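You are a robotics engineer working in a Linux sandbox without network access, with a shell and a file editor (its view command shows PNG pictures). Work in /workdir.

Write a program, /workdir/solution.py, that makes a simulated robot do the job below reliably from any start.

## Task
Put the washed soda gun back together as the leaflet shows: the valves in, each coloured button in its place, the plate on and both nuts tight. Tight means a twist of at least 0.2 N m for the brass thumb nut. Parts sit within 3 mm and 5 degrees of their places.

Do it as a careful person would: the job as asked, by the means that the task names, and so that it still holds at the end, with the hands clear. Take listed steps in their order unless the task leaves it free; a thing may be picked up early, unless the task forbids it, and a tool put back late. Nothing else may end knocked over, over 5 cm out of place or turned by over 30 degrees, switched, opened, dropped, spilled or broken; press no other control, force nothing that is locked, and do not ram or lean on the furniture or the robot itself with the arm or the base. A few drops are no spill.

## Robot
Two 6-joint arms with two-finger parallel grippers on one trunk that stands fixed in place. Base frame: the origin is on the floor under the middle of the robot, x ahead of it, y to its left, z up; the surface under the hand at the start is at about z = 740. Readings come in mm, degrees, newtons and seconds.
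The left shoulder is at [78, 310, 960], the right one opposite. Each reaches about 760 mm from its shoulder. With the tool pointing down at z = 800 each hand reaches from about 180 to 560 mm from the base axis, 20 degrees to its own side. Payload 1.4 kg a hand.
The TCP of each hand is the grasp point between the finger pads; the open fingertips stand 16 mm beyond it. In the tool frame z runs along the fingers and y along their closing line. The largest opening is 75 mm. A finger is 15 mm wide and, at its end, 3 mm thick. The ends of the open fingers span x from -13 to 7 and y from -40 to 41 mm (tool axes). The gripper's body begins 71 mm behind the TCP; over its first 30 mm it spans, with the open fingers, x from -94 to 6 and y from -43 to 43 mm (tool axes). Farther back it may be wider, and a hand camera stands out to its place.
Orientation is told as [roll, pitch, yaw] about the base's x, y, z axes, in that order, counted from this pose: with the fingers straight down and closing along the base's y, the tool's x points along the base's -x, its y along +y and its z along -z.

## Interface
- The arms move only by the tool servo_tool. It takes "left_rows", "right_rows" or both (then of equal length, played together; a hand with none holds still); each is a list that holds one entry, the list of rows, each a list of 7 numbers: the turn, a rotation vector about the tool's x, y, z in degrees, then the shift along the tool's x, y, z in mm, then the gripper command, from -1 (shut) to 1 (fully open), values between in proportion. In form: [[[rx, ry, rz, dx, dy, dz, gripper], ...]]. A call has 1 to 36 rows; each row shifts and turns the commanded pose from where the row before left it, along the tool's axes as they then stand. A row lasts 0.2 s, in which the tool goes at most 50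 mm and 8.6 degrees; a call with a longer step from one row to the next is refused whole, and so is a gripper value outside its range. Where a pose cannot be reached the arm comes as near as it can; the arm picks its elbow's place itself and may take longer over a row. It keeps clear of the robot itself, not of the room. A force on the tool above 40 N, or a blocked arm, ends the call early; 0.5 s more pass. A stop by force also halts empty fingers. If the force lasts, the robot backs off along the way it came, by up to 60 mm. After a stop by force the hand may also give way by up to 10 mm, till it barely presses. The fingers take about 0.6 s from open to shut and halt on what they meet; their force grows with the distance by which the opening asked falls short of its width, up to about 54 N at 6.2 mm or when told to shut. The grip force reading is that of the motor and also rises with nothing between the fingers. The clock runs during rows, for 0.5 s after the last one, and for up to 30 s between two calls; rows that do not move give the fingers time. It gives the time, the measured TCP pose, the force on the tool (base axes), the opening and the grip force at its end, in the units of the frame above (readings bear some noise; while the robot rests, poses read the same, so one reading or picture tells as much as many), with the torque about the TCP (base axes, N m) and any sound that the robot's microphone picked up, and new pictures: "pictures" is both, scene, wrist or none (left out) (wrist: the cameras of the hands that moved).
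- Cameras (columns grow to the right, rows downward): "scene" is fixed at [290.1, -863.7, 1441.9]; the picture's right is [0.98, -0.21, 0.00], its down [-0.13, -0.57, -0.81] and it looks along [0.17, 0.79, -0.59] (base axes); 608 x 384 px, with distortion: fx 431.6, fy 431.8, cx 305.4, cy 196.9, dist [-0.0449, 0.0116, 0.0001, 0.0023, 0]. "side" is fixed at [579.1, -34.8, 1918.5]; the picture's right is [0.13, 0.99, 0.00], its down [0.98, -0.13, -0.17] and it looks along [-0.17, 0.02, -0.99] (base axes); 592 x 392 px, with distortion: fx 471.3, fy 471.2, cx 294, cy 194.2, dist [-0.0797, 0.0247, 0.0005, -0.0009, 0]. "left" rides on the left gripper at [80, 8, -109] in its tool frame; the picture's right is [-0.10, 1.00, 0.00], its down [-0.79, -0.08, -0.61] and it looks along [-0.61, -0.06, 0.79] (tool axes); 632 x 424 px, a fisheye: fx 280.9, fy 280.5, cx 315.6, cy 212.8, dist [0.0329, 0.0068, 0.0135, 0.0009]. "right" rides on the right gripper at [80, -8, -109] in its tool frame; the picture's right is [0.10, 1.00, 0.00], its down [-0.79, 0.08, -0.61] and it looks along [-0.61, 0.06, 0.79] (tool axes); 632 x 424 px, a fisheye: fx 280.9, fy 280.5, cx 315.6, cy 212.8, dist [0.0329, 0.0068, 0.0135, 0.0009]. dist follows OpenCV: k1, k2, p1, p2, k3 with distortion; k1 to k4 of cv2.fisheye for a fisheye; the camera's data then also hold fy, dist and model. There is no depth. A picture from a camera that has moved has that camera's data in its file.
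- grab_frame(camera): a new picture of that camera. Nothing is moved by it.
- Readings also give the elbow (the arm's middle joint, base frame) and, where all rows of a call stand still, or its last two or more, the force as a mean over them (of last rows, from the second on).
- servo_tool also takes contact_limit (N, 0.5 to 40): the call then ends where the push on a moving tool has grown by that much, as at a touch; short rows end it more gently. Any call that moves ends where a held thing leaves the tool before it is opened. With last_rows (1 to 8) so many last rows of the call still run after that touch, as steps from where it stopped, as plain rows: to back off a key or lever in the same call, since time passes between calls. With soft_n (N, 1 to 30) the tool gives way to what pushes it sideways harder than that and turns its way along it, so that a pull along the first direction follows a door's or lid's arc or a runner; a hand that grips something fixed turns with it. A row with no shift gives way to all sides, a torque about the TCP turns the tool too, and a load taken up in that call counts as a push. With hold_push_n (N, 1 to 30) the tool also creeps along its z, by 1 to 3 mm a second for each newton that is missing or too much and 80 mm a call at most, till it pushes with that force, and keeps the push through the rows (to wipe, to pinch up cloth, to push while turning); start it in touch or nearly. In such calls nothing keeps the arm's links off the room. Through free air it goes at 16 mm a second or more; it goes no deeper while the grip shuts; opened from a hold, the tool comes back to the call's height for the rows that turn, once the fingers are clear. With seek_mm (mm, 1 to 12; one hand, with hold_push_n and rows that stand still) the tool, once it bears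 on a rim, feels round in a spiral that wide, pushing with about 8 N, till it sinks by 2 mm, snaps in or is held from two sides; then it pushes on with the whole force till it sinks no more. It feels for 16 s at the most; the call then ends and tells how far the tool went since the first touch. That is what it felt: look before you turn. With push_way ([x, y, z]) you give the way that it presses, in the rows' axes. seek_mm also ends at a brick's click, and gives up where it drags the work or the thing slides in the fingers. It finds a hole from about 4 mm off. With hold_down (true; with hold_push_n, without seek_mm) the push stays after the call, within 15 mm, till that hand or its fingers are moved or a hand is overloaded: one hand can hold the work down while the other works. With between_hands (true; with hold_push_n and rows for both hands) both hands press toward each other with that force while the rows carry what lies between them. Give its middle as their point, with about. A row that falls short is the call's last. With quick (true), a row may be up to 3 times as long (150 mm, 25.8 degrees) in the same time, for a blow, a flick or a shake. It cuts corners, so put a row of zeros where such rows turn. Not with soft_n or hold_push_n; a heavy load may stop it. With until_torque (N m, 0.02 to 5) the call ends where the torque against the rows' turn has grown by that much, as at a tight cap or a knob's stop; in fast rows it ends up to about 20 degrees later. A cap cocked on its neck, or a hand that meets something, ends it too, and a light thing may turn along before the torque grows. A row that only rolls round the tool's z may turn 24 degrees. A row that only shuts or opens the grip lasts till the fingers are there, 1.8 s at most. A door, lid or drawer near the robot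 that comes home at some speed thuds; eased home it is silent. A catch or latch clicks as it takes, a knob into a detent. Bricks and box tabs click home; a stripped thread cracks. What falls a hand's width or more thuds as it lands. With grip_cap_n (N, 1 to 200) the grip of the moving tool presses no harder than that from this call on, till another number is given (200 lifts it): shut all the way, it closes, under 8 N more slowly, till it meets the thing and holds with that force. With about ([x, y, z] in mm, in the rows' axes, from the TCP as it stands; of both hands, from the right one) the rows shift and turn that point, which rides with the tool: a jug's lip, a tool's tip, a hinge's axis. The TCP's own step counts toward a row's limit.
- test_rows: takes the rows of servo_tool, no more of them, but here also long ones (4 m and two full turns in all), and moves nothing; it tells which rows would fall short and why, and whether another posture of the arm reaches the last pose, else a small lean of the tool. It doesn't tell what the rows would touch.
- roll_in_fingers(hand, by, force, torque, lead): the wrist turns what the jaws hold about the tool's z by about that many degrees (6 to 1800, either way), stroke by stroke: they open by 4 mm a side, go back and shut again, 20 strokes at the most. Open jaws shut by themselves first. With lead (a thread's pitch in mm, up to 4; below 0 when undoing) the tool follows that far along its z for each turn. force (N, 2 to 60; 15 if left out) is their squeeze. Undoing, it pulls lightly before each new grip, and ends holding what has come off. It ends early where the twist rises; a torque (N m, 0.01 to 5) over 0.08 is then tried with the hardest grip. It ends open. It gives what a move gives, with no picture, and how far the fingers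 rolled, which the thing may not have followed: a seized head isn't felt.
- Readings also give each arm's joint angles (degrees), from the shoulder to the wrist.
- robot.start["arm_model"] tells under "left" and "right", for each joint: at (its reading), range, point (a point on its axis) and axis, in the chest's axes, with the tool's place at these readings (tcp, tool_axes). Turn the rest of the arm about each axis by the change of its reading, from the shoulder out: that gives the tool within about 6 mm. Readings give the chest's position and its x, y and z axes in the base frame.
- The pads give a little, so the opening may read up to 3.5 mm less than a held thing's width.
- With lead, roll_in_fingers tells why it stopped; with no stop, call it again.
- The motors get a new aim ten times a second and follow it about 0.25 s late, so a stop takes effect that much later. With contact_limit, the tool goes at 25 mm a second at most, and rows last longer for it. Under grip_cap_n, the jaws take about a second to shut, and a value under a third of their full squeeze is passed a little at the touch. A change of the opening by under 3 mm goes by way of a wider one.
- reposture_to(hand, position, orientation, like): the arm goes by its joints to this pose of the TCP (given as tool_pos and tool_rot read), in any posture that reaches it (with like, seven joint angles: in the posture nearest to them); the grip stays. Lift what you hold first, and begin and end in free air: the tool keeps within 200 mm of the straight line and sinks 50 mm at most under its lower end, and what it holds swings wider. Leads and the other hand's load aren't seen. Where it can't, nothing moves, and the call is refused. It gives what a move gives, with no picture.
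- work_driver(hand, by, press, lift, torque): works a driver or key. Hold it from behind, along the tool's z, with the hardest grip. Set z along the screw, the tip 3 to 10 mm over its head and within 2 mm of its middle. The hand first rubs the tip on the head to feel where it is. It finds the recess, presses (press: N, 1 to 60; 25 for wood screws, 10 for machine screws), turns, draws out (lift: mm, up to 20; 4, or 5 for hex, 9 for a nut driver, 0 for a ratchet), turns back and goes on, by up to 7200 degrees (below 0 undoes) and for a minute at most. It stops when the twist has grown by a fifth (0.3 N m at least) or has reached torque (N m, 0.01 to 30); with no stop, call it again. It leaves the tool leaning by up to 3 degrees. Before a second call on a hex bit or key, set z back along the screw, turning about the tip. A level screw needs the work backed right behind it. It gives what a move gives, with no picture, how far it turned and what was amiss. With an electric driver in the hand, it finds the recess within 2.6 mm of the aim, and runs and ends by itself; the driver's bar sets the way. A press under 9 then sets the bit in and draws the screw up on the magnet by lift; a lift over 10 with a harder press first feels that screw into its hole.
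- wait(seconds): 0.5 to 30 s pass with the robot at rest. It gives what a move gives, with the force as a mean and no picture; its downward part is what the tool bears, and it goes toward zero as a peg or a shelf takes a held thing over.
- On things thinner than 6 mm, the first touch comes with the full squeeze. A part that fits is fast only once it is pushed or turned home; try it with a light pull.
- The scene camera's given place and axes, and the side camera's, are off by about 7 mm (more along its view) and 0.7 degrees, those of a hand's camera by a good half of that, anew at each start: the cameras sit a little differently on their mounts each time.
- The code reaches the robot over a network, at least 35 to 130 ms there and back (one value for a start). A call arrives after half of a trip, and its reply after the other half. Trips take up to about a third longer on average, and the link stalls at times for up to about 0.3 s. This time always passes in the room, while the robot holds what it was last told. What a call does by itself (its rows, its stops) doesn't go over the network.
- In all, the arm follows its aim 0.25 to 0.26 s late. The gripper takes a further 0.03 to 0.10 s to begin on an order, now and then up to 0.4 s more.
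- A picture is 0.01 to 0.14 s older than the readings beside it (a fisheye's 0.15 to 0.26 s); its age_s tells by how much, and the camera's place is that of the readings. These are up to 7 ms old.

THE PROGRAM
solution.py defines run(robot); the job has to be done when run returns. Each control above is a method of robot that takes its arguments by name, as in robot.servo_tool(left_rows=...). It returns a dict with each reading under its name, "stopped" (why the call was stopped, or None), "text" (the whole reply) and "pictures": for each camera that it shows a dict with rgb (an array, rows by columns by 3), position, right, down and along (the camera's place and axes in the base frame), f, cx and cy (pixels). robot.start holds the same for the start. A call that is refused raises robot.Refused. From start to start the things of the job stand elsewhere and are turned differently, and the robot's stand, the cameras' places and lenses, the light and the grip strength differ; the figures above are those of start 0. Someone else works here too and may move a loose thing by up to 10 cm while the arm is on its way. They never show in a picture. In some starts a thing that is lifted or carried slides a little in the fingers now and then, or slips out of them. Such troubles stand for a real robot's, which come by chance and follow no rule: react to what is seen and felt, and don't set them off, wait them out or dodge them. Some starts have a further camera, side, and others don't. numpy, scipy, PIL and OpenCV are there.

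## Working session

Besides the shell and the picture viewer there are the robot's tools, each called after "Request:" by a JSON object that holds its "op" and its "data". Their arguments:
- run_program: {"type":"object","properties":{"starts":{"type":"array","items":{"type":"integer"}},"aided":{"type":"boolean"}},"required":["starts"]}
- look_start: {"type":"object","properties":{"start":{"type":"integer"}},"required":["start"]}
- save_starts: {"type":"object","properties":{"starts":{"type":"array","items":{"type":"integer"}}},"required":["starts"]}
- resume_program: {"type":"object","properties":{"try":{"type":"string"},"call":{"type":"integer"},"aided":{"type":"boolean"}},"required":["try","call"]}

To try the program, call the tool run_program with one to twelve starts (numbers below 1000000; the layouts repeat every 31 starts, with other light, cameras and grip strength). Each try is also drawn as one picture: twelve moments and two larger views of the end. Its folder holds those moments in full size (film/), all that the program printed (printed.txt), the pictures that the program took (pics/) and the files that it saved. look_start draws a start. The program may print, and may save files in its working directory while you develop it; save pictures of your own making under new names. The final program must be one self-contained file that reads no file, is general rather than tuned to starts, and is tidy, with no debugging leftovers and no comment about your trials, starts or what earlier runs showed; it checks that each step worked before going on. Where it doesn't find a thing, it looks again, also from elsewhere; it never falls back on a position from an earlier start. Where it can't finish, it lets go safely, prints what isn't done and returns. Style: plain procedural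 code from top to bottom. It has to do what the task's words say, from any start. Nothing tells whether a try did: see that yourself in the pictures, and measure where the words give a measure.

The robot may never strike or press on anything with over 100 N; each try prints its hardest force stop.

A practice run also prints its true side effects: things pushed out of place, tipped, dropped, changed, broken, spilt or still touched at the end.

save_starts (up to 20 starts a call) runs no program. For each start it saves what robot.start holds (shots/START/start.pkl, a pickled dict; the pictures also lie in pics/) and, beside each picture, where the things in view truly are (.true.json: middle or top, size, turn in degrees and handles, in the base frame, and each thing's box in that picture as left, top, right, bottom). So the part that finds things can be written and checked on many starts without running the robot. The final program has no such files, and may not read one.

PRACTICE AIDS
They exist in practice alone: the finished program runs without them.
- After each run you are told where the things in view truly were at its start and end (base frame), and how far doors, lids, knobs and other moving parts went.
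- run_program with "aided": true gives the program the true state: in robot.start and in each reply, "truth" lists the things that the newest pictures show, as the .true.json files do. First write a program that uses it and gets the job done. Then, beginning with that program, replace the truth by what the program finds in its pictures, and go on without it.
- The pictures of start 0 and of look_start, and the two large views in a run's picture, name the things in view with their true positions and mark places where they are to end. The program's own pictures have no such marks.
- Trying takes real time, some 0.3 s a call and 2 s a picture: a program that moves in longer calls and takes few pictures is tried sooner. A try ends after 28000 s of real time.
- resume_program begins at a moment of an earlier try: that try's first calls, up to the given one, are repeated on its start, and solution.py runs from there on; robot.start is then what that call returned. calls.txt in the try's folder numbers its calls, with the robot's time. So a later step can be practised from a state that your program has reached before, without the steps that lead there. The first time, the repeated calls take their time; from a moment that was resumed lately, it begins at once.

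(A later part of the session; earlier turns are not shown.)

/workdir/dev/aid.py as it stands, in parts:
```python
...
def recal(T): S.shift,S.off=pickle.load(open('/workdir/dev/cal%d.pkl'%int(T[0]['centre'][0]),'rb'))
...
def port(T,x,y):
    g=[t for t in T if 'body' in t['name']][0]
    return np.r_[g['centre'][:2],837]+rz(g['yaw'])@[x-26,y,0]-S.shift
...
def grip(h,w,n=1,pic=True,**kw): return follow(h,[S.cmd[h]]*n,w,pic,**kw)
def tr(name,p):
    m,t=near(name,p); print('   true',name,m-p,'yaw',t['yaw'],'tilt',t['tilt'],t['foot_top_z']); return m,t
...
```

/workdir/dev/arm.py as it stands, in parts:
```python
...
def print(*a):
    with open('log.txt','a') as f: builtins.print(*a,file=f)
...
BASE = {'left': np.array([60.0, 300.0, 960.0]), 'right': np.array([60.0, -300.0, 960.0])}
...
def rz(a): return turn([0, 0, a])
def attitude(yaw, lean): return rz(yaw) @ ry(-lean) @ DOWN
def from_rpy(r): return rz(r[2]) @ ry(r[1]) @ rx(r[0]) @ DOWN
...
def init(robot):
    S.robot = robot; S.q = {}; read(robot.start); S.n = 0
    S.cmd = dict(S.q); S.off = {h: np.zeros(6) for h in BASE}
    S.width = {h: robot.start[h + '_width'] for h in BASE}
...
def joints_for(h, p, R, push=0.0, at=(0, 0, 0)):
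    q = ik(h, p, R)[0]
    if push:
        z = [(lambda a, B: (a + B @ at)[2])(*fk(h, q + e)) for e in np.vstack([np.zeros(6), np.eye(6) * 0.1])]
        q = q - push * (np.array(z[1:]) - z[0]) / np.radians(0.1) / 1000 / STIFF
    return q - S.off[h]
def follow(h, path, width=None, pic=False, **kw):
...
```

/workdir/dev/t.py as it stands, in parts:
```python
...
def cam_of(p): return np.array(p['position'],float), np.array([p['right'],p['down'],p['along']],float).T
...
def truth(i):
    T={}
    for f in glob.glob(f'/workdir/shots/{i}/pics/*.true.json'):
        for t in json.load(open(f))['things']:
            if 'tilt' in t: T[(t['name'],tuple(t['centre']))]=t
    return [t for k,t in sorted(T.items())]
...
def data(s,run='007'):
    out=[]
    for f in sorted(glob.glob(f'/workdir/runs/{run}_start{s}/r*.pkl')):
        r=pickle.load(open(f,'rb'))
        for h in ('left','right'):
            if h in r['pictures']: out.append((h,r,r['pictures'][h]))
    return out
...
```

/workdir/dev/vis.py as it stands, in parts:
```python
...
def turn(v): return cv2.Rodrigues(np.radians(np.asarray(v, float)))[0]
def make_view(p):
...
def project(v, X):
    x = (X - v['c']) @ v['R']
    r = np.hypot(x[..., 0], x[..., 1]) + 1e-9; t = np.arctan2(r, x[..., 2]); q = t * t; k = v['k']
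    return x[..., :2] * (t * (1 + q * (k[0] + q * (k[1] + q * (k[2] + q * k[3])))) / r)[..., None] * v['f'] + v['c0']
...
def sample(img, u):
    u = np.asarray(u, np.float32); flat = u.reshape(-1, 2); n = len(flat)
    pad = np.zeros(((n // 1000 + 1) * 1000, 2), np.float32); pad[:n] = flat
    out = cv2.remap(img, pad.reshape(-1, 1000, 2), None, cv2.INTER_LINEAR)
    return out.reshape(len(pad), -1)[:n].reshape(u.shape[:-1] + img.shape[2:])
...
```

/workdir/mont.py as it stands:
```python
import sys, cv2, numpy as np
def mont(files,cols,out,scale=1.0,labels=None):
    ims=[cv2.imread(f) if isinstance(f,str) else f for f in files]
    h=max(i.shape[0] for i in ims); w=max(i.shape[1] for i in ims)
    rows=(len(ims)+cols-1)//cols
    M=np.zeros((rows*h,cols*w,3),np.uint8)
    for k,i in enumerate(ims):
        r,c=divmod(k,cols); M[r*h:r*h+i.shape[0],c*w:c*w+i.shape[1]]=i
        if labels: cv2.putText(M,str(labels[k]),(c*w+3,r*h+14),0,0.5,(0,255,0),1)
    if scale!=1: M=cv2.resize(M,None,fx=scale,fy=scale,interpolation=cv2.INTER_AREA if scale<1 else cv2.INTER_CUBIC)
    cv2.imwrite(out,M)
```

```bash
cd /workdir; ls runs | tail -2; cat runs/017_start0*/log.txt | cut -c1-200 | grep -B1 "true\|NOTE" | grep -v "^--"
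```

```text
016_start0
017_start0
l clk 192.9 [489.3 150.9 880. ] cmd- [-3.1 -0.7 -8.3] [-0.3  1.2 -1.1] F [-3.1, 0.7, 1.3] M [-0.01, -0.08, -0.01] w 24.1 16.2 
   true nut [ 0.  1. 24.] yaw -21.0 tilt 0 [850.0, 872.0]
l clk 205.4 [489.6 148.3 876.6] cmd- [-3.4  1.9 -5.8] [ 0.3  0.9 -0.8] F [-1.8, -0.3, 1.8] M [-0.03, -0.06, 0.06] w 23.9 16.0 
   true nut [ 0.  1. 24.] yaw -165.0 tilt 0 [850.0, 872.0]
l clk 216.9 [489.4 147.9 875.7] cmd- [-3.3  2.3 -4.9] [ 0.1  0.8 -1. ] F [-3.6, 0.2, 1.6] M [0.04, -0.02, 0.05] w 24.5 15.9 
   true nut [ 0.  1. 24.] yaw 51.0 tilt 0 [850.0, 872.0]
l clk 228.4 [489.6 148.9 876. ] cmd- [-3.4  1.3 -5.2] [ 0.2  0.8 -1. ] F [-3.4, 0.6, 0.8] M [0.04, -0.09, 0.03] w 24.1 16.2 
   true nut [ 0.  1. 23.] yaw -93.0 tilt 0 [849.0, 871.0]
l clk 240.1 [489.5 148.8 874.4] cmd- [-3.4  1.4 -4.6] [-0.1  0.9 -0.9] F [-2.9, 1.5, 1.6] M [-0.06, -0.11, 0.01] w 24.2 16.2 
   true nut [ 0.  1. 23.] yaw 123.0 tilt 0 [849.0, 871.0]
l clk 252.3 [489.2 148.1 874.4] cmd- [-3.1  2.1 -4.6] [ 0.2  0.7 -1. ] F [-2.9, 1.2, 1.6] M [-0.01, -0.12, -0.01] w 24.4 16.2 
   true nut [ 0.  1. 22.] yaw -21.0 tilt 0 [848.0, 870.0]
l clk 264.4 [489.5 148.8 872.9] cmd- [-3.4  1.4 -4.2] [-0.2  0.4 -1.1] F [-1.6, 0.6, 2.4] M [0.09, 0.02, 0.04] w 24.5 15.8 
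   true nut [ 0.  1. 22.] yaw -165.0 tilt 0 [848.0, 870.0]
l clk 276.5 [489.6 148.4 873.8] cmd- [-3.5  1.8 -5. ] [-0.2  0.6 -1. ] F [-2.9, 0.8, 1.3] M [0.01, -0.04, 0.03] w 24.5 15.9 
   true nut [ 0.  1. 22.] yaw 51.0 tilt 0 [848.0, 870.0]
l clk 288.6 [489.6 148.9 873.4] cmd- [-3.5  1.3 -4.7] [-0.7  0.2 -1.1] F [-4.3, 2.6, 2.0] M [0.04, -0.11, -0.04] w 24.3 16.2 
   true nut [ 0.  1. 21.] yaw -93.0 tilt 0 [847.0, 869.0]
l clk 301.3 [489.7 148.6 871.8] cmd- [-3.6  1.6 -4.1] [-0.3  0.5 -1.1] F [-3.7, 1.1, 1.9] M [0.05, 0.0, -0.01] w 24.3 15.7 
   true nut [ 0.  1. 21.] yaw 123.0 tilt 0 [847.0, 869.0]
l clk 313.8 [489.5 149.  870.9] cmd- [-3.4  1.2 -3.2] [-0.8  0.1 -1.8] F [-3.1, 1.0, 0.7] M [0.11, -0.1, 0.11] w 24.4 16.2 
   true nut [ 0.  1. 20.] yaw -20.0 tilt 0 [846.0, 868.0]
l clk 326.4 [492.4 129.1 868.7] cmd- [-6.3 21.1 -1.9] [  3.6   0.3 -11.5] F [1.8, -2.2, -0.3] M [-0.06, 0.04, -0.03] w 0.2 14.1 stopped in row 19 (left hand): the held thing left the tool; the command
   true nut [ 0.  1. 20.] yaw -30.0 tilt 0 [846.0, 868.0]
l clk 336.9 [505.  148.1 875.2] cmd- [-18.9   2.1  -8.4] [  2.8   4.4 -97.9] F [2.4, -1.0, -0.6] M [0.02, 0.0, -0.04] w 10.8 0.0 stopped in row 8 (left hand): the held thing left the tool; the command
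   true nut [ 0.  1. 20.] yaw -30.0 tilt 0 [846.0, 868.0]
l clk 350.8 [488.8 150.4 871.3] cmd- [-2.7 -0.2 -4.5] [-0.3  0.9 -0.9] F [-0.6, 0.5, 1.4] M [0.05, -0.05, 0.1] w 24.8 18.2 
   true nut [ 0.  1. 20.] yaw -31.0 tilt 0 [846.0, 868.0]
l clk 362.2 [488.6 150.4 871.4] cmd- [-2.5 -0.2 -4.6] [-0.2  0.9 -0.7] F [-1.9, 1.6, 0.1] M [0.02, -0.04, 0.08] w 24.9 17.9 
   true nut [ 0.  1. 20.] yaw -32.0 tilt 0 [846.0, 868.0]
l clk 373.2 [476.3 168.5 873.1] cmd- [  9.8 -18.3  -6.3] [ -5.1  -0.3 -33.6] F [1.0, -0.8, -0.5] M [0.09, 0.02, 0.01] w 0.1 41.6 stopped in row 16 (left hand): the held thing left the tool; the comman
   true nut [ 0.  1. 20.] yaw -36.0 tilt 0 [846.0, 868.0]
l clk 383.2 [462.1 151.2 874.2] cmd- [24.  -1.  -7.5] [ -5.5  -2.6 -85.3] F [-0.7, -0.1, 1.5] M [-0.02, 0.03, -0.03] w 0.1 41.9 stopped in row 9 (left hand): the held thing left the tool; the commande
   true nut [ 0.  1. 20.] yaw -50.0 tilt 0 [846.0, 868.0]
```

```bash
cd /workdir; grep -n " 31[0-9]\.[0-9] s\| 32[0-9]\.[0-9] s" runs/017_start0/calls.txt; cat > dev/e10.py <<'EOF'
def run(robot):
    init(robot); T=tt.truth(0); h='left'; recal(T)
    P=port(T,-58,0); R=attitude(-10,15); m=np.r_[P[:2],857]; held=R.T@(m-np.r_[P[:2]+rz(-10)[:2,0]*-2,873])
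    grip(h,37,2,False,grip_cap_n=200)
    at=lambda a,F: joints_for(h,m-rz(a)@R@held,rz(a)@R,F,held)
    follow(h,[at(a,0) for a in np.arange(-80,1,8)],pic=True); tr('nut',P)
    grip(h,0,1)
    for a in list(range(3,40,3)):
        r=follow(h,[at(-a,0)]*2,pic=True); n,t=tr('nut',P)
        if r['stopped']: break
EOF
cat dev/arm.py dev/aid.py dev/e10.py > solution.py
```

```text
121:121 313.8 s servo_tool
122:122 315.1 s servo_tool
123:123 319.4 s servo_tool
124:124 322.2 s servo_tool
125:125 326.4 s servo_tool
126:126 327.8 s servo_tool
```

Request:
{"op": "resume_program", "data": {"try": "017_start0", "call": 121, "aided": true}}

```text
start 0: the program ran to its end; ended at 334 s after 16 calls; force stops 0; side effects: sg nut0 is still touched; picture: runs/018_start0/film.png
truly, at the start (base frame, mm): soda gun body middle [488.0, 63.0, 805.0], turned -90.0 degrees; gun valve middle [257.0, 177.0, 753.0], turned 56.0 degrees; blue gun button middle [401.0, 66.0, 758.0], turned 94.0 degrees; gun valve middle [578.0, 234.0, 753.0], turned -150.0 degrees; brown gun button middle [314.0, -205.0, 758.0], turned 45.0 degrees; gun valve middle [555.0, 91.0, 763.0], turned -11.0 degrees; yellow gun button middle [557.0, -229.0, 758.0], turned 128.0 degrees; gun valve middle [573.0, 410.0, 745.0], turned -5.0 degrees; green gun button middle [300.0, -24.0, 758.0], turned 55.0 degrees; gun valve middle [363.0, 10.0, 763.0], turned 171.0 degrees; red gun button middle [284.0, -67.0, 758.0], turned 156.0 degrees; gun valve middle [559.0, 185.0, 763.0], turned 4.0 degrees; orange gun button middle [492.0, -308.0, 748.0], turned 2.0 degrees; button plate middle [353.0, 216.0, 761.0], turned -90.0 degrees; brass thumb nut middle [444.0, 219.0, 761.0], turned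 -23.0 degrees; brass thumb nut middle [373.0, -156.0, 761.0], turned -133.0 degrees
truly, at the end (base frame, mm): soda gun body middle [488.0, 63.0, 805.0], turned -90.0 degrees; gun valve middle [257.0, 177.0, 753.0], turned 56.0 degrees; blue gun button middle [401.0, 66.0, 758.0], turned 94.0 degrees; gun valve middle [578.0, 234.0, 753.0], turned -150.0 degrees; brown gun button middle [314.0, -205.0, 758.0], turned 45.0 degrees; gun valve middle [555.0, 91.0, 763.0], turned -11.0 degrees; yellow gun button middle [557.0, -229.0, 758.0], turned 128.0 degrees; gun valve middle [573.0, 410.0, 745.0], turned -5.0 degrees; green gun button middle [300.0, -24.0, 758.0], turned 55.0 degrees; gun valve middle [363.0, 10.0, 763.0], turned 171.0 degrees; red gun button middle [284.0, -67.0, 758.0], turned 156.0 degrees; gun valve middle [559.0, 185.0, 763.0], turned 4.0 degrees; orange gun button middle [492.0, -308.0, 748.0], turned 2.0 degrees; button plate middle [487.0, 89.0, 844.0], turned -90.0 degrees; brass thumb nut middle [488.0, 148.0, 857.0], turned -45.0 degrees; brass thumb nut middle [373.0, -156.0, 761.0], turned -133.0 degrees
```

```bash
cd /workdir; cat runs/018_start0*/log.txt | cut -c1-200
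```

```text
l clk 316.7 [489.2 147.5 869.5] cmd- [0.4 1.3 2.4] [ 0.4 -0.3  0.4] F [-2.2, 0.3, -0.9] M [0.03, -0.04, 0.03] w 37.1 0.0 
l clk 319.5 [486.4 144.3 860. ] cmd- [ 0.5  3.2 13. ] [ 1.  -1.   1.5] F [0.1, 0.0, 0.5] M [0.01, 0.05, -0.05] w 37.1 0.1 
   true nut [ 0.  1. 20.] yaw -20.0 tilt 0 [846.0, 868.0]
l clk 320.5 [486.8 146.  860. ] cmd- [ 0.1  1.5 13. ] [ 0.5 -1.   1.1] F [0.9, 0.2, -0.3] M [0.24, 0.13, -0.03] w 24.8 54.2 
l clk 321.5 [486.7 146.3 860.1] cmd- [ 0.2  1.3 12.9] [ 0.4 -1.  -0.1] F [2.5, -1.2, 0.7] M [0.03, 0.0, 0.07] w 24.6 54.4 
   true nut [ 0.  1. 20.] yaw -20.0 tilt 0 [846.0, 868.0]
l clk 322.5 [486.1 147.6 859.9] cmd- [ 0.8  0.1 13.1] [ 0.3 -1.3  0.3] F [-1.0, -0.4, 0.6] M [0.02, -0.03, 0.07] w 24.2 54.0 
   true nut [ 0.  1. 20.] yaw -20.0 tilt 0 [846.0, 868.0]
l clk 323.5 [485.9 147.3 860.1] cmd- [ 1.   0.5 12.9] [ 0.3 -1.3 -0.4] F [1.2, -0.2, 0.1] M [-0.03, -0.03, 0.12] w 24.1 54.1 
   true nut [ 0.  1. 20.] yaw -21.0 tilt 0 [846.0, 868.0]
l clk 324.5 [485.8 147.3 860. ] cmd- [ 1.2  0.6 13. ] [ 0.2 -1.3 -0.6] F [0.1, -0.9, 0.2] M [0.13, 0.02, 0.18] w 24.1 54.4 
   true nut [ 0.  1. 20.] yaw -24.0 tilt 0 [846.0, 868.0]
l clk 325.5 [485.7 147.2 860. ] cmd- [ 1.3  0.8 13. ] [ 0.2 -1.2 -0.7] F [0.0, 0.6, -0.8] M [-0.08, 0.0, 0.14] w 24.1 53.8 
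   true nut [ 0.  1. 20.] yaw -26.0 tilt 0 [846.0, 868.0]
l clk 326.5 [485.3 147.  859.8] cmd- [ 1.8  1.1 13.2] [ 0.1 -1.2 -0.9] F [-1.6, -0.1, 0.4] M [0.16, -0.03, 0.2] w 24.1 54.1 
   true nut [ 0.  1. 20.] yaw -28.0 tilt 0 [846.0, 868.0]
l clk 327.5 [485.9 148.3 859.8] cmd- [ 1.2 -0.1 13.2] [ 0.1 -1.2 -1.2] F [0.6, -0.5, 0.2] M [0.07, -0.02, 0.25] w 24.1 54.1 
   true nut [ 0.  1. 20.] yaw -31.0 tilt 0 [846.0, 868.0]
l clk 328.5 [486.1 148.7 859.8] cmd- [ 1.  -0.4 13.2] [ 0.1 -1.1 -1.4] F [-0.2, -0.1, 0.2] M [0.18, -0.04, 0.33] w 24.1 54.2 
   true nut [ 0.  1. 20.] yaw -33.0 tilt 0 [846.0, 868.0]
l clk 329.5 [486.2 148.6 859.8] cmd- [ 1.  -0.3 13.2] [ 0.1 -1.  -1.7] F [-0.3, -0.3, 0.1] M [0.09, 0.04, 0.37] w 24.1 54.0 
   true nut [ 0.  1. 20.] yaw -35.0 tilt 0 [846.0, 868.0]
l clk 330.5 [486.3 148.8 859.8] cmd- [ 1.  -0.4 13.2] [ 0.1 -0.9 -1.9] F [0.2, 0.6, -1.1] M [-0.01, 0.03, 0.38] w 24.1 53.5 
   true nut [ 0.  1. 20.] yaw -38.0 tilt 0 [846.0, 868.0]
l clk 331.5 [486.3 148.7 859.8] cmd- [ 1.1 -0.1 13.2] [ 0.  -1.1 -2. ] F [-2.9, 0.6, 0.7] M [0.11, 0.0, 0.37] w 24.1 54.4 
   true nut [ 0.  1. 20.] yaw -40.0 tilt 0 [846.0, 868.0]
l clk 332.5 [486.4 148.5 859.9] cmd- [ 1.   0.1 13.1] [ 0.1 -1.  -2.5] F [1.5, 0.5, -0.1] M [0.05, 0.08, 0.43] w 24.1 54.1 
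   true nut [ 0.  1. 20.] yaw -42.0 tilt 0 [846.0, 868.0]
l clk 333.5 [486.7 148.9 860. ] cmd- [ 0.8 -0.2 13. ] [ 0.1 -1.  -2.5] F [0.1, -0.1, 0.4] M [0.09, 0.04, 0.52] w 24.1 54.7 
   true nut [ 0.  1. 20.] yaw -45.0 tilt 0 [846.0, 868.0]
```

```bash
cd /workdir/dev
python - <<'EOF'
from t import *
for h in BASE:
    M=[]
    for i in range(31):
        r=pickle.load(open(f'../shots/{i}/start.pkl','rb')); p=r['pictures'][h]; R=from_rpy(r[h+'_tool_rot']); c,Rc=cam_of(p)
        M.append(np.r_[R.T@(c-r[h+'_tool_pos']),Rot.from_matrix(R.T@Rc).as_rotvec(degrees=True),p['f'],p['cx'],p['cy'],p['rgb'].shape[:2]])
    M=np.array(M); print(M.mean(0),M.std(0)); print(M[:4])
M=np.array([np.r_[from_rpy(r[h+'_tool_rot']).T@(cam_of(p)[0]-r[h+'_tool_pos']),Rot.from_matrix(from_rpy(r[h+'_tool_rot']).T@cam_of(p)[1]).as_rotvec(degrees=True)] for h,r,p in data(3) if h=='left']); print(M.mean(0),M.std(0))
ims=[]
for s in (3,10,29):
    for h,r,p in data(s)[2:10:2]+data(s)[3:10:4]:
        if len(ims)<12: ims.append(cv2.rotate(p['rgb'][...,::-1],cv2.ROTATE_180))
mont(ims,4,'../v/a.png',.75)
EOF
```

```text
[  79.92    7.95 -109.47  -28.46  -31.38   91.76  280.9   315.6   212.8   424.    632.  ] [0.58 0.55 0.24 0.08 0.06 0.06 0.   0.   0.   0.   0.  ]
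[[  79.18    7.72 -109.71  -28.43  -31.35   91.81  280.9   315.6   212.8   424.    632.  ]
 [  80.07    8.42 -109.36  -28.42  -31.4    91.67  280.9   315.6   212.8   424.    632.  ]
 [  80.7     8.24 -109.58  -28.4   -31.41   91.75  280.9   315.6   212.8   424.    632.  ]
 [  79.59    7.34 -109.22  -28.42  -31.38   91.79  280.9   315.6   212.8   424.    632.  ]]
[  80.21   -7.81 -109.03  -30.59  -27.74   81.1   280.9   315.6   212.8   424.    632.  ] [0.3  0.31 0.13 0.07 0.05 0.05 0.   0.   0.   0.   0.  ]
[[  80.19   -7.47 -109.13  -30.61  -27.72   81.14  280.9   315.6   212.8   424.    632.  ]
 [  80.01   -8.05 -108.71  -30.47  -27.71   81.07  280.9   315.6   212.8   424.    632.  ]
 [  79.87   -8.14 -108.78  -30.57  -27.77   81.08  280.9   315.6   212.8   424.    632.  ]
 [  80.26   -7.14 -109.14  -30.5   -27.78   81.15  280.9   315.6   212.8   424.    632.  ]]
[  79.51    7.69 -109.13  -28.42  -31.41   91.78] [0.16 0.29 0.2  0.03 0.04 0.01]
```

View /workdir/v/a.png

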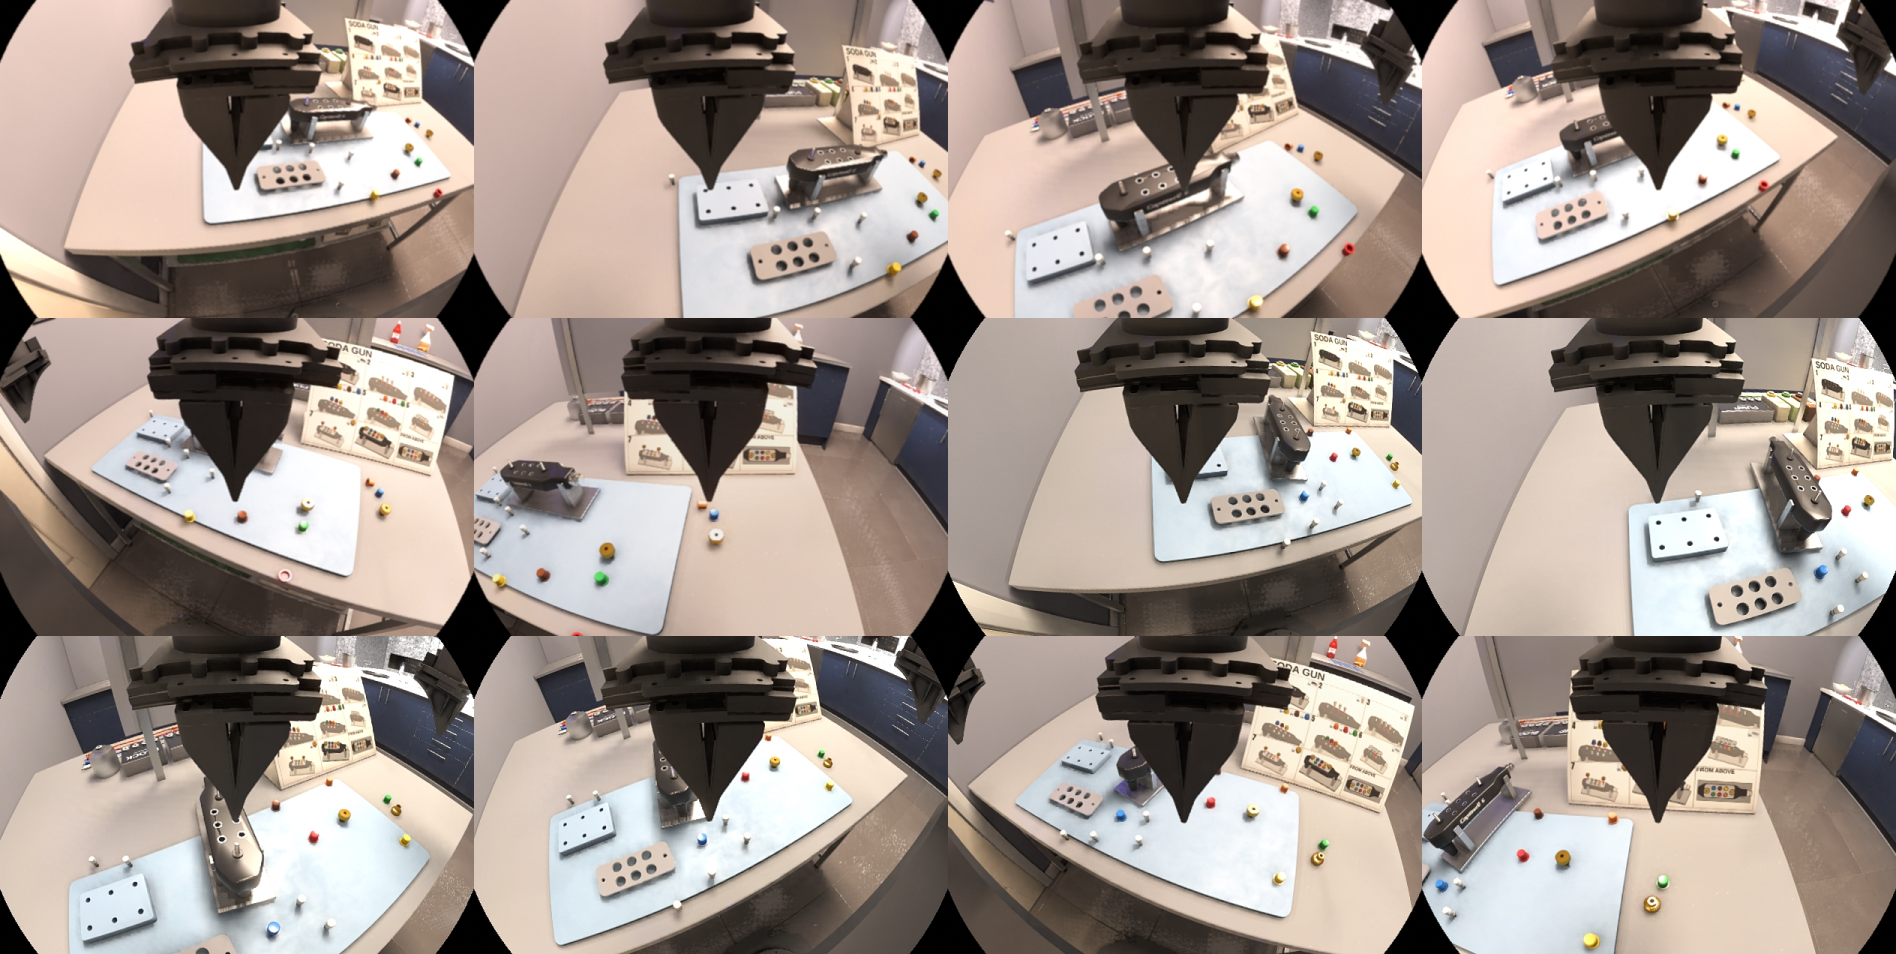

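```bash
cd /workdir/dev; cat > a9.py <<'EOF'
from t import *
from vis import *
s=8; Z,Y=np.meshgrid(np.arange(30,-45,-1/s),np.arange(-20,25,1/s),indexing='ij')
MOUNT={'left':(np.array([80,8,-109.2]),turn([-28.44,-31.39,91.77])),'right':(np.array([80,-8,-109.2]),turn([-30.57,-27.74,81.1]))}
out=[]
for h in BASE:
  for sg in (1,-1):
    P=[]
    for i in range(34):
        r=pickle.load(open(f'../shots/{i}/start.pkl','rb')); v=make_view(r['pictures'][h]); v['c'],v['R']=MOUNT[h]
        g=sample(v['rgb'].astype(np.float32).max(2),project(v,np.stack([0*Z+6.5,sg*(37.5+Y),Z],-1)))
        P.append(np.clip((np.log(g+5)-np.log(np.percentile(g,10)+5))/1.3,0,1).astype(np.float32))
    ref=np.mean(P,0); sh=np.zeros((34,2))
    for it in range(3):
        A=[]
        for k,g in enumerate(P):
            m=cv2.matchTemplate(cv2.copyMakeBorder(g,70,70,70,70,cv2.BORDER_REPLICATE),ref[60:400,60:300],cv2.TM_CCOEFF_NORMED)[60:201,60:201]
            y,x=np.unravel_index(m.argmax(),m.shape); sh[k]=x-70,y-70
        c=sh-np.median(sh,0)*0-sh.mean(0)
        ref=np.median([cv2.warpAffine(g,np.float32([[1,0,-a],[0,1,-b]]),g.shape[::-1],borderMode=cv2.BORDER_REPLICATE) for g,(a,b) in zip(P,c)],0).astype(np.float32)
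    print(h,sg,sh.std(0)/s)
    im=cv2.cvtColor((ref**.6*255).astype(np.uint8),cv2.COLOR_GRAY2BGR)
    for y in range(-15,25,5): cv2.putText(im,str(y),((y+20)*s-8,12),0,.4,(0,0,255)); cv2.line(im,((y+20)*s,14),((y+20)*s,24),(0,0,255))
    for z in range(-40,30,5): cv2.putText(im,str(z),(14,(30-z)*s+4),0,.4,(0,0,255)); cv2.line(im,(0,(30-z)*s),(12,(30-z)*s),(0,0,255))
    out.append(im)
    for z in (17,16,15,14,12,8,4,0,-5,-10,-15,-20,-30):
        row=ref[int((30-z)*s)]; k=np.where(row<.7)[0]
        if len(k): print('  ',z,round(k[0]/s-20,1),round(k[-1]/s-20,1),end=';')
    print()
mont(out,4,'../v/a.png')
EOF
python a9.py
```

```text
left 1 [1.8 5.5]
   14 0.8 2.8;   12 -0.4 3.2;   8 -1.4 4.0;   4 -2.2 4.6;   0 -3.1 5.4;   -5 -4.0 6.2;   -10 -4.8 7.2;   -15 -5.4 8.9;   -20 -6.1 10.9;   -30 -7.2 15.1;
left -1 [3.13 5.21]
   14 0.8 1.8;   12 -1.2 2.4;   8 -2.8 3.1;   4 -4.2 3.8;   0 -5.8 4.5;   -5 -7.1 5.5;   -10 -8.0 6.2;   -15 -9.2 7.9;   -20 -10.4 9.9;   -30 -12.8 14.1;
right 1 [3.37 5.02]
   17 1.8 2.9;   16 0.5 3.4;   15 -0.1 3.5;   14 -0.5 3.8;   12 -1.2 4.1;   8 -2.8 4.9;   4 -4.1 5.5;   0 -5.5 6.4;   -5 -6.8 7.2;   -10 -8.0 8.4;   -15 -9.2 17.2;   -20 -10.9 17.4;   -30 -18.5 17.1;
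right -1 [2.72 5.1 ]
   16 1.6 3.1;   15 0.8 3.5;   14 0.4 3.6;   12 -0.1 4.0;   8 -1.0 4.8;   4 -2.0 5.5;   0 -2.9 6.2;   -5 -3.6 7.0;   -10 -4.4 8.1;   -15 -5.1 9.9;   -20 -5.9 12.0;   -30 -7.1 16.1;
```

View /workdir/v/a.png

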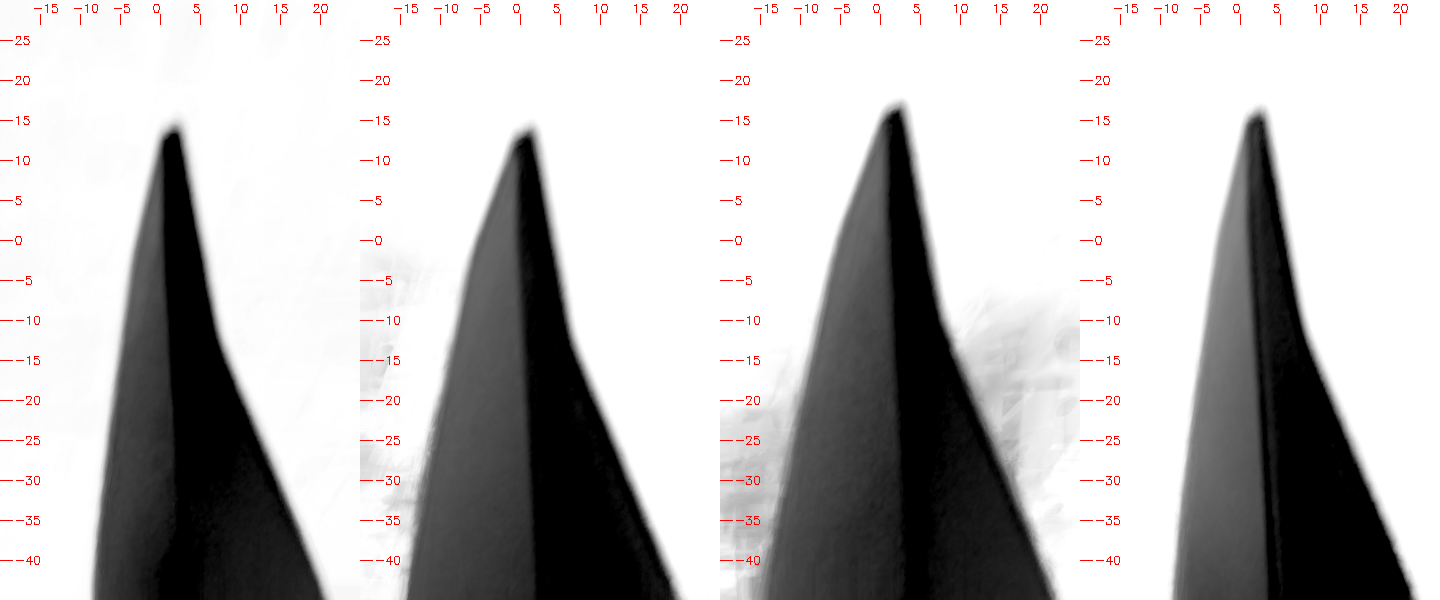

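```bash
cd /workdir && ls -la . dev runs | head -120
```

```text
.:
total 60
drwxr-xr-x  9 agent agent 4096 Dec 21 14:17 .
drwxr-xr-x 22 root  root  4096 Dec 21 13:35 ..
drwxr-xr-x  2 agent agent 4096 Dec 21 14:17 __pycache__
drwxr-xr-x  3 agent agent 4096 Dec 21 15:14 dev
-rw-r--r--  1 agent agent  671 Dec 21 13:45 lst.py
-rw-r--r--  1 agent agent  611 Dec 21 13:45 mont.py
drwxr-xr-x  2 agent agent 4096 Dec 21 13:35 pics
drwxr-xr-x 34 agent agent 4096 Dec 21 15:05 runs
drwxr-xr-x 36 agent agent 4096 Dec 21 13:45 shots
-rw-r--r--  1 agent agent 8495 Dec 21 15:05 solution.py
drwxr-xr-x  3 agent agent 4096 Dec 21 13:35 start0
drwxr-xr-x  2 agent agent 4096 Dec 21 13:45 v

dev:
total 256
drwxr-xr-x 3 agent agent   4096 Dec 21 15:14 .
drwxr-xr-x 9 agent agent   4096 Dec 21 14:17 ..
drwxr-xr-x 2 agent agent   4096 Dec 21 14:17 __pycache__
-rw-r--r-- 1 agent agent   2605 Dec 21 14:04 a1.py
-rw-r--r-- 1 agent agent   1640 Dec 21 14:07 a2.py
-rw-r--r-- 1 agent agent    912 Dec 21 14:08 a3.py
-rw-r--r-- 1 agent agent    794 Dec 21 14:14 a4.py
-rw-r--r-- 1 agent agent    796 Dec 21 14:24 a5.py
-rw-r--r-- 1 agent agent    336 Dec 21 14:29 a6.py
-rw-r--r-- 1 agent agent    697 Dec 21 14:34 a7.py
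-rw-r--r-- 1 agent agent    409 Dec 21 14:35 a8.py
-rw-r--r-- 1 agent agent   1784 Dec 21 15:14 a9.py
-rw-r--r-- 1 agent agent   3236 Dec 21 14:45 aid.py
-rw-r--r-- 1 agent agent   4769 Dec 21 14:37 arm.py
-rw-r--r-- 1 agent agent    349 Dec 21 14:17 cal401.pkl
-rw-r--r-- 1 agent agent   1175 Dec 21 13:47 e1.py
-rw-r--r-- 1 agent agent    490 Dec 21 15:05 e10.py
-rw-r--r-- 1 agent agent    884 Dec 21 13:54 e2.py
-rw-r--r-- 1 agent agent   2805 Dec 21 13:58 e3.py
-rw-r--r-- 1 agent agent   1309 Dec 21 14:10 e4.py
-rw-r--r-- 1 agent agent   1242 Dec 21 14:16 e5.py
-rw-r--r-- 1 agent agent    750 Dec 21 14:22 e6.py
-rw-r--r-- 1 agent agent   1037 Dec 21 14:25 e7.py
-rw-r--r-- 1 agent agent    819 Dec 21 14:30 e8.py
-rw-r--r-- 1 agent agent    899 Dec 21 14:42 e9.py
-rw-r--r-- 1 agent agent   2120 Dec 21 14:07 kin.py
-rw-r--r-- 1 agent agent   2173 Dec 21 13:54 mv.py
-rw-r--r-- 1 agent agent 128451 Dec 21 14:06 poses.pkl
-rw-r--r-- 1 agent agent    619 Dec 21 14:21 show.py
-rw-r--r-- 1 agent agent   1693 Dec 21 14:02 t.py
-rw-r--r-- 1 agent agent   5856 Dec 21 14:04 vis.py

runs:
total 136
drwxr-xr-x 34 agent agent 4096 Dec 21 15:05 .
drwxr-xr-x  9 agent agent 4096 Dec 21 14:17 ..
drwxr-xr-x  3 agent agent 4096 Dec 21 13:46 003_start8
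drwxr-xr-x  4 agent agent 4096 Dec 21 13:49 004_start0
drwxr-xr-x  4 agent agent 4096 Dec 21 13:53 005_start0
drwxr-xr-x  4 agent agent 4096 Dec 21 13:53 005_start31
drwxr-xr-x  4 agent agent 4096 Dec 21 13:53 005_start62
drwxr-xr-x  4 agent agent 4096 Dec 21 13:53 005_start93
drwxr-xr-x  4 agent agent 4096 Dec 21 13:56 006_start0
drwxr-xr-x  4 agent agent 4096 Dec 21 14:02 007_start0
drwxr-xr-x  4 agent agent 4096 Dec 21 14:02 007_start10
drwxr-xr-x  4 agent agent 4096 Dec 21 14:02 007_start13
drwxr-xr-x  4 agent agent 4096 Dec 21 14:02 007_start18
drwxr-xr-x  4 agent agent 4096 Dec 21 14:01 007_start24
drwxr-xr-x  4 agent agent 4096 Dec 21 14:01 007_start25
drwxr-xr-x  4 agent agent 4096 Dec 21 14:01 007_start26
drwxr-xr-x  4 agent agent 4096 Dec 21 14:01 007_start29
drwxr-xr-x  4 agent agent 4096 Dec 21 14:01 007_start3
drwxr-xr-x  4 agent agent 4096 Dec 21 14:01 007_start4
drwxr-xr-x  4 agent agent 4096 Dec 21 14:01 007_start5
drwxr-xr-x  4 agent agent 4096 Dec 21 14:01 007_start8
drwxr-xr-x  4 agent agent 4096 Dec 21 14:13 008_start0
drwxr-xr-x  4 agent agent 4096 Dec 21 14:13 008_start3
drwxr-xr-x  4 agent agent 4096 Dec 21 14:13 008_start5
drwxr-xr-x  4 agent agent 4096 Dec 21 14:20 009_start0
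drwxr-xr-x  4 agent agent 4096 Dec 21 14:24 010_start3
drwxr-xr-x  4 agent agent 4096 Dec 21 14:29 011_start3
drwxr-xr-x  4 agent agent 4096 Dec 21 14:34 012_start0
drwxr-xr-x  4 agent agent 4096 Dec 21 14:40 013_start0
drwxr-xr-x  4 agent agent 4096 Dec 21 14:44 014_start0
drwxr-xr-x  4 agent agent 4096 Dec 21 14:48 015_start0
drwxr-xr-x  4 agent agent 4096 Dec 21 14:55 016_start0
drwxr-xr-x  4 agent agent 4096 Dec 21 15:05 017_start0
drwxr-xr-x  4 agent agent 4096 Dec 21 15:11 018_start0
```

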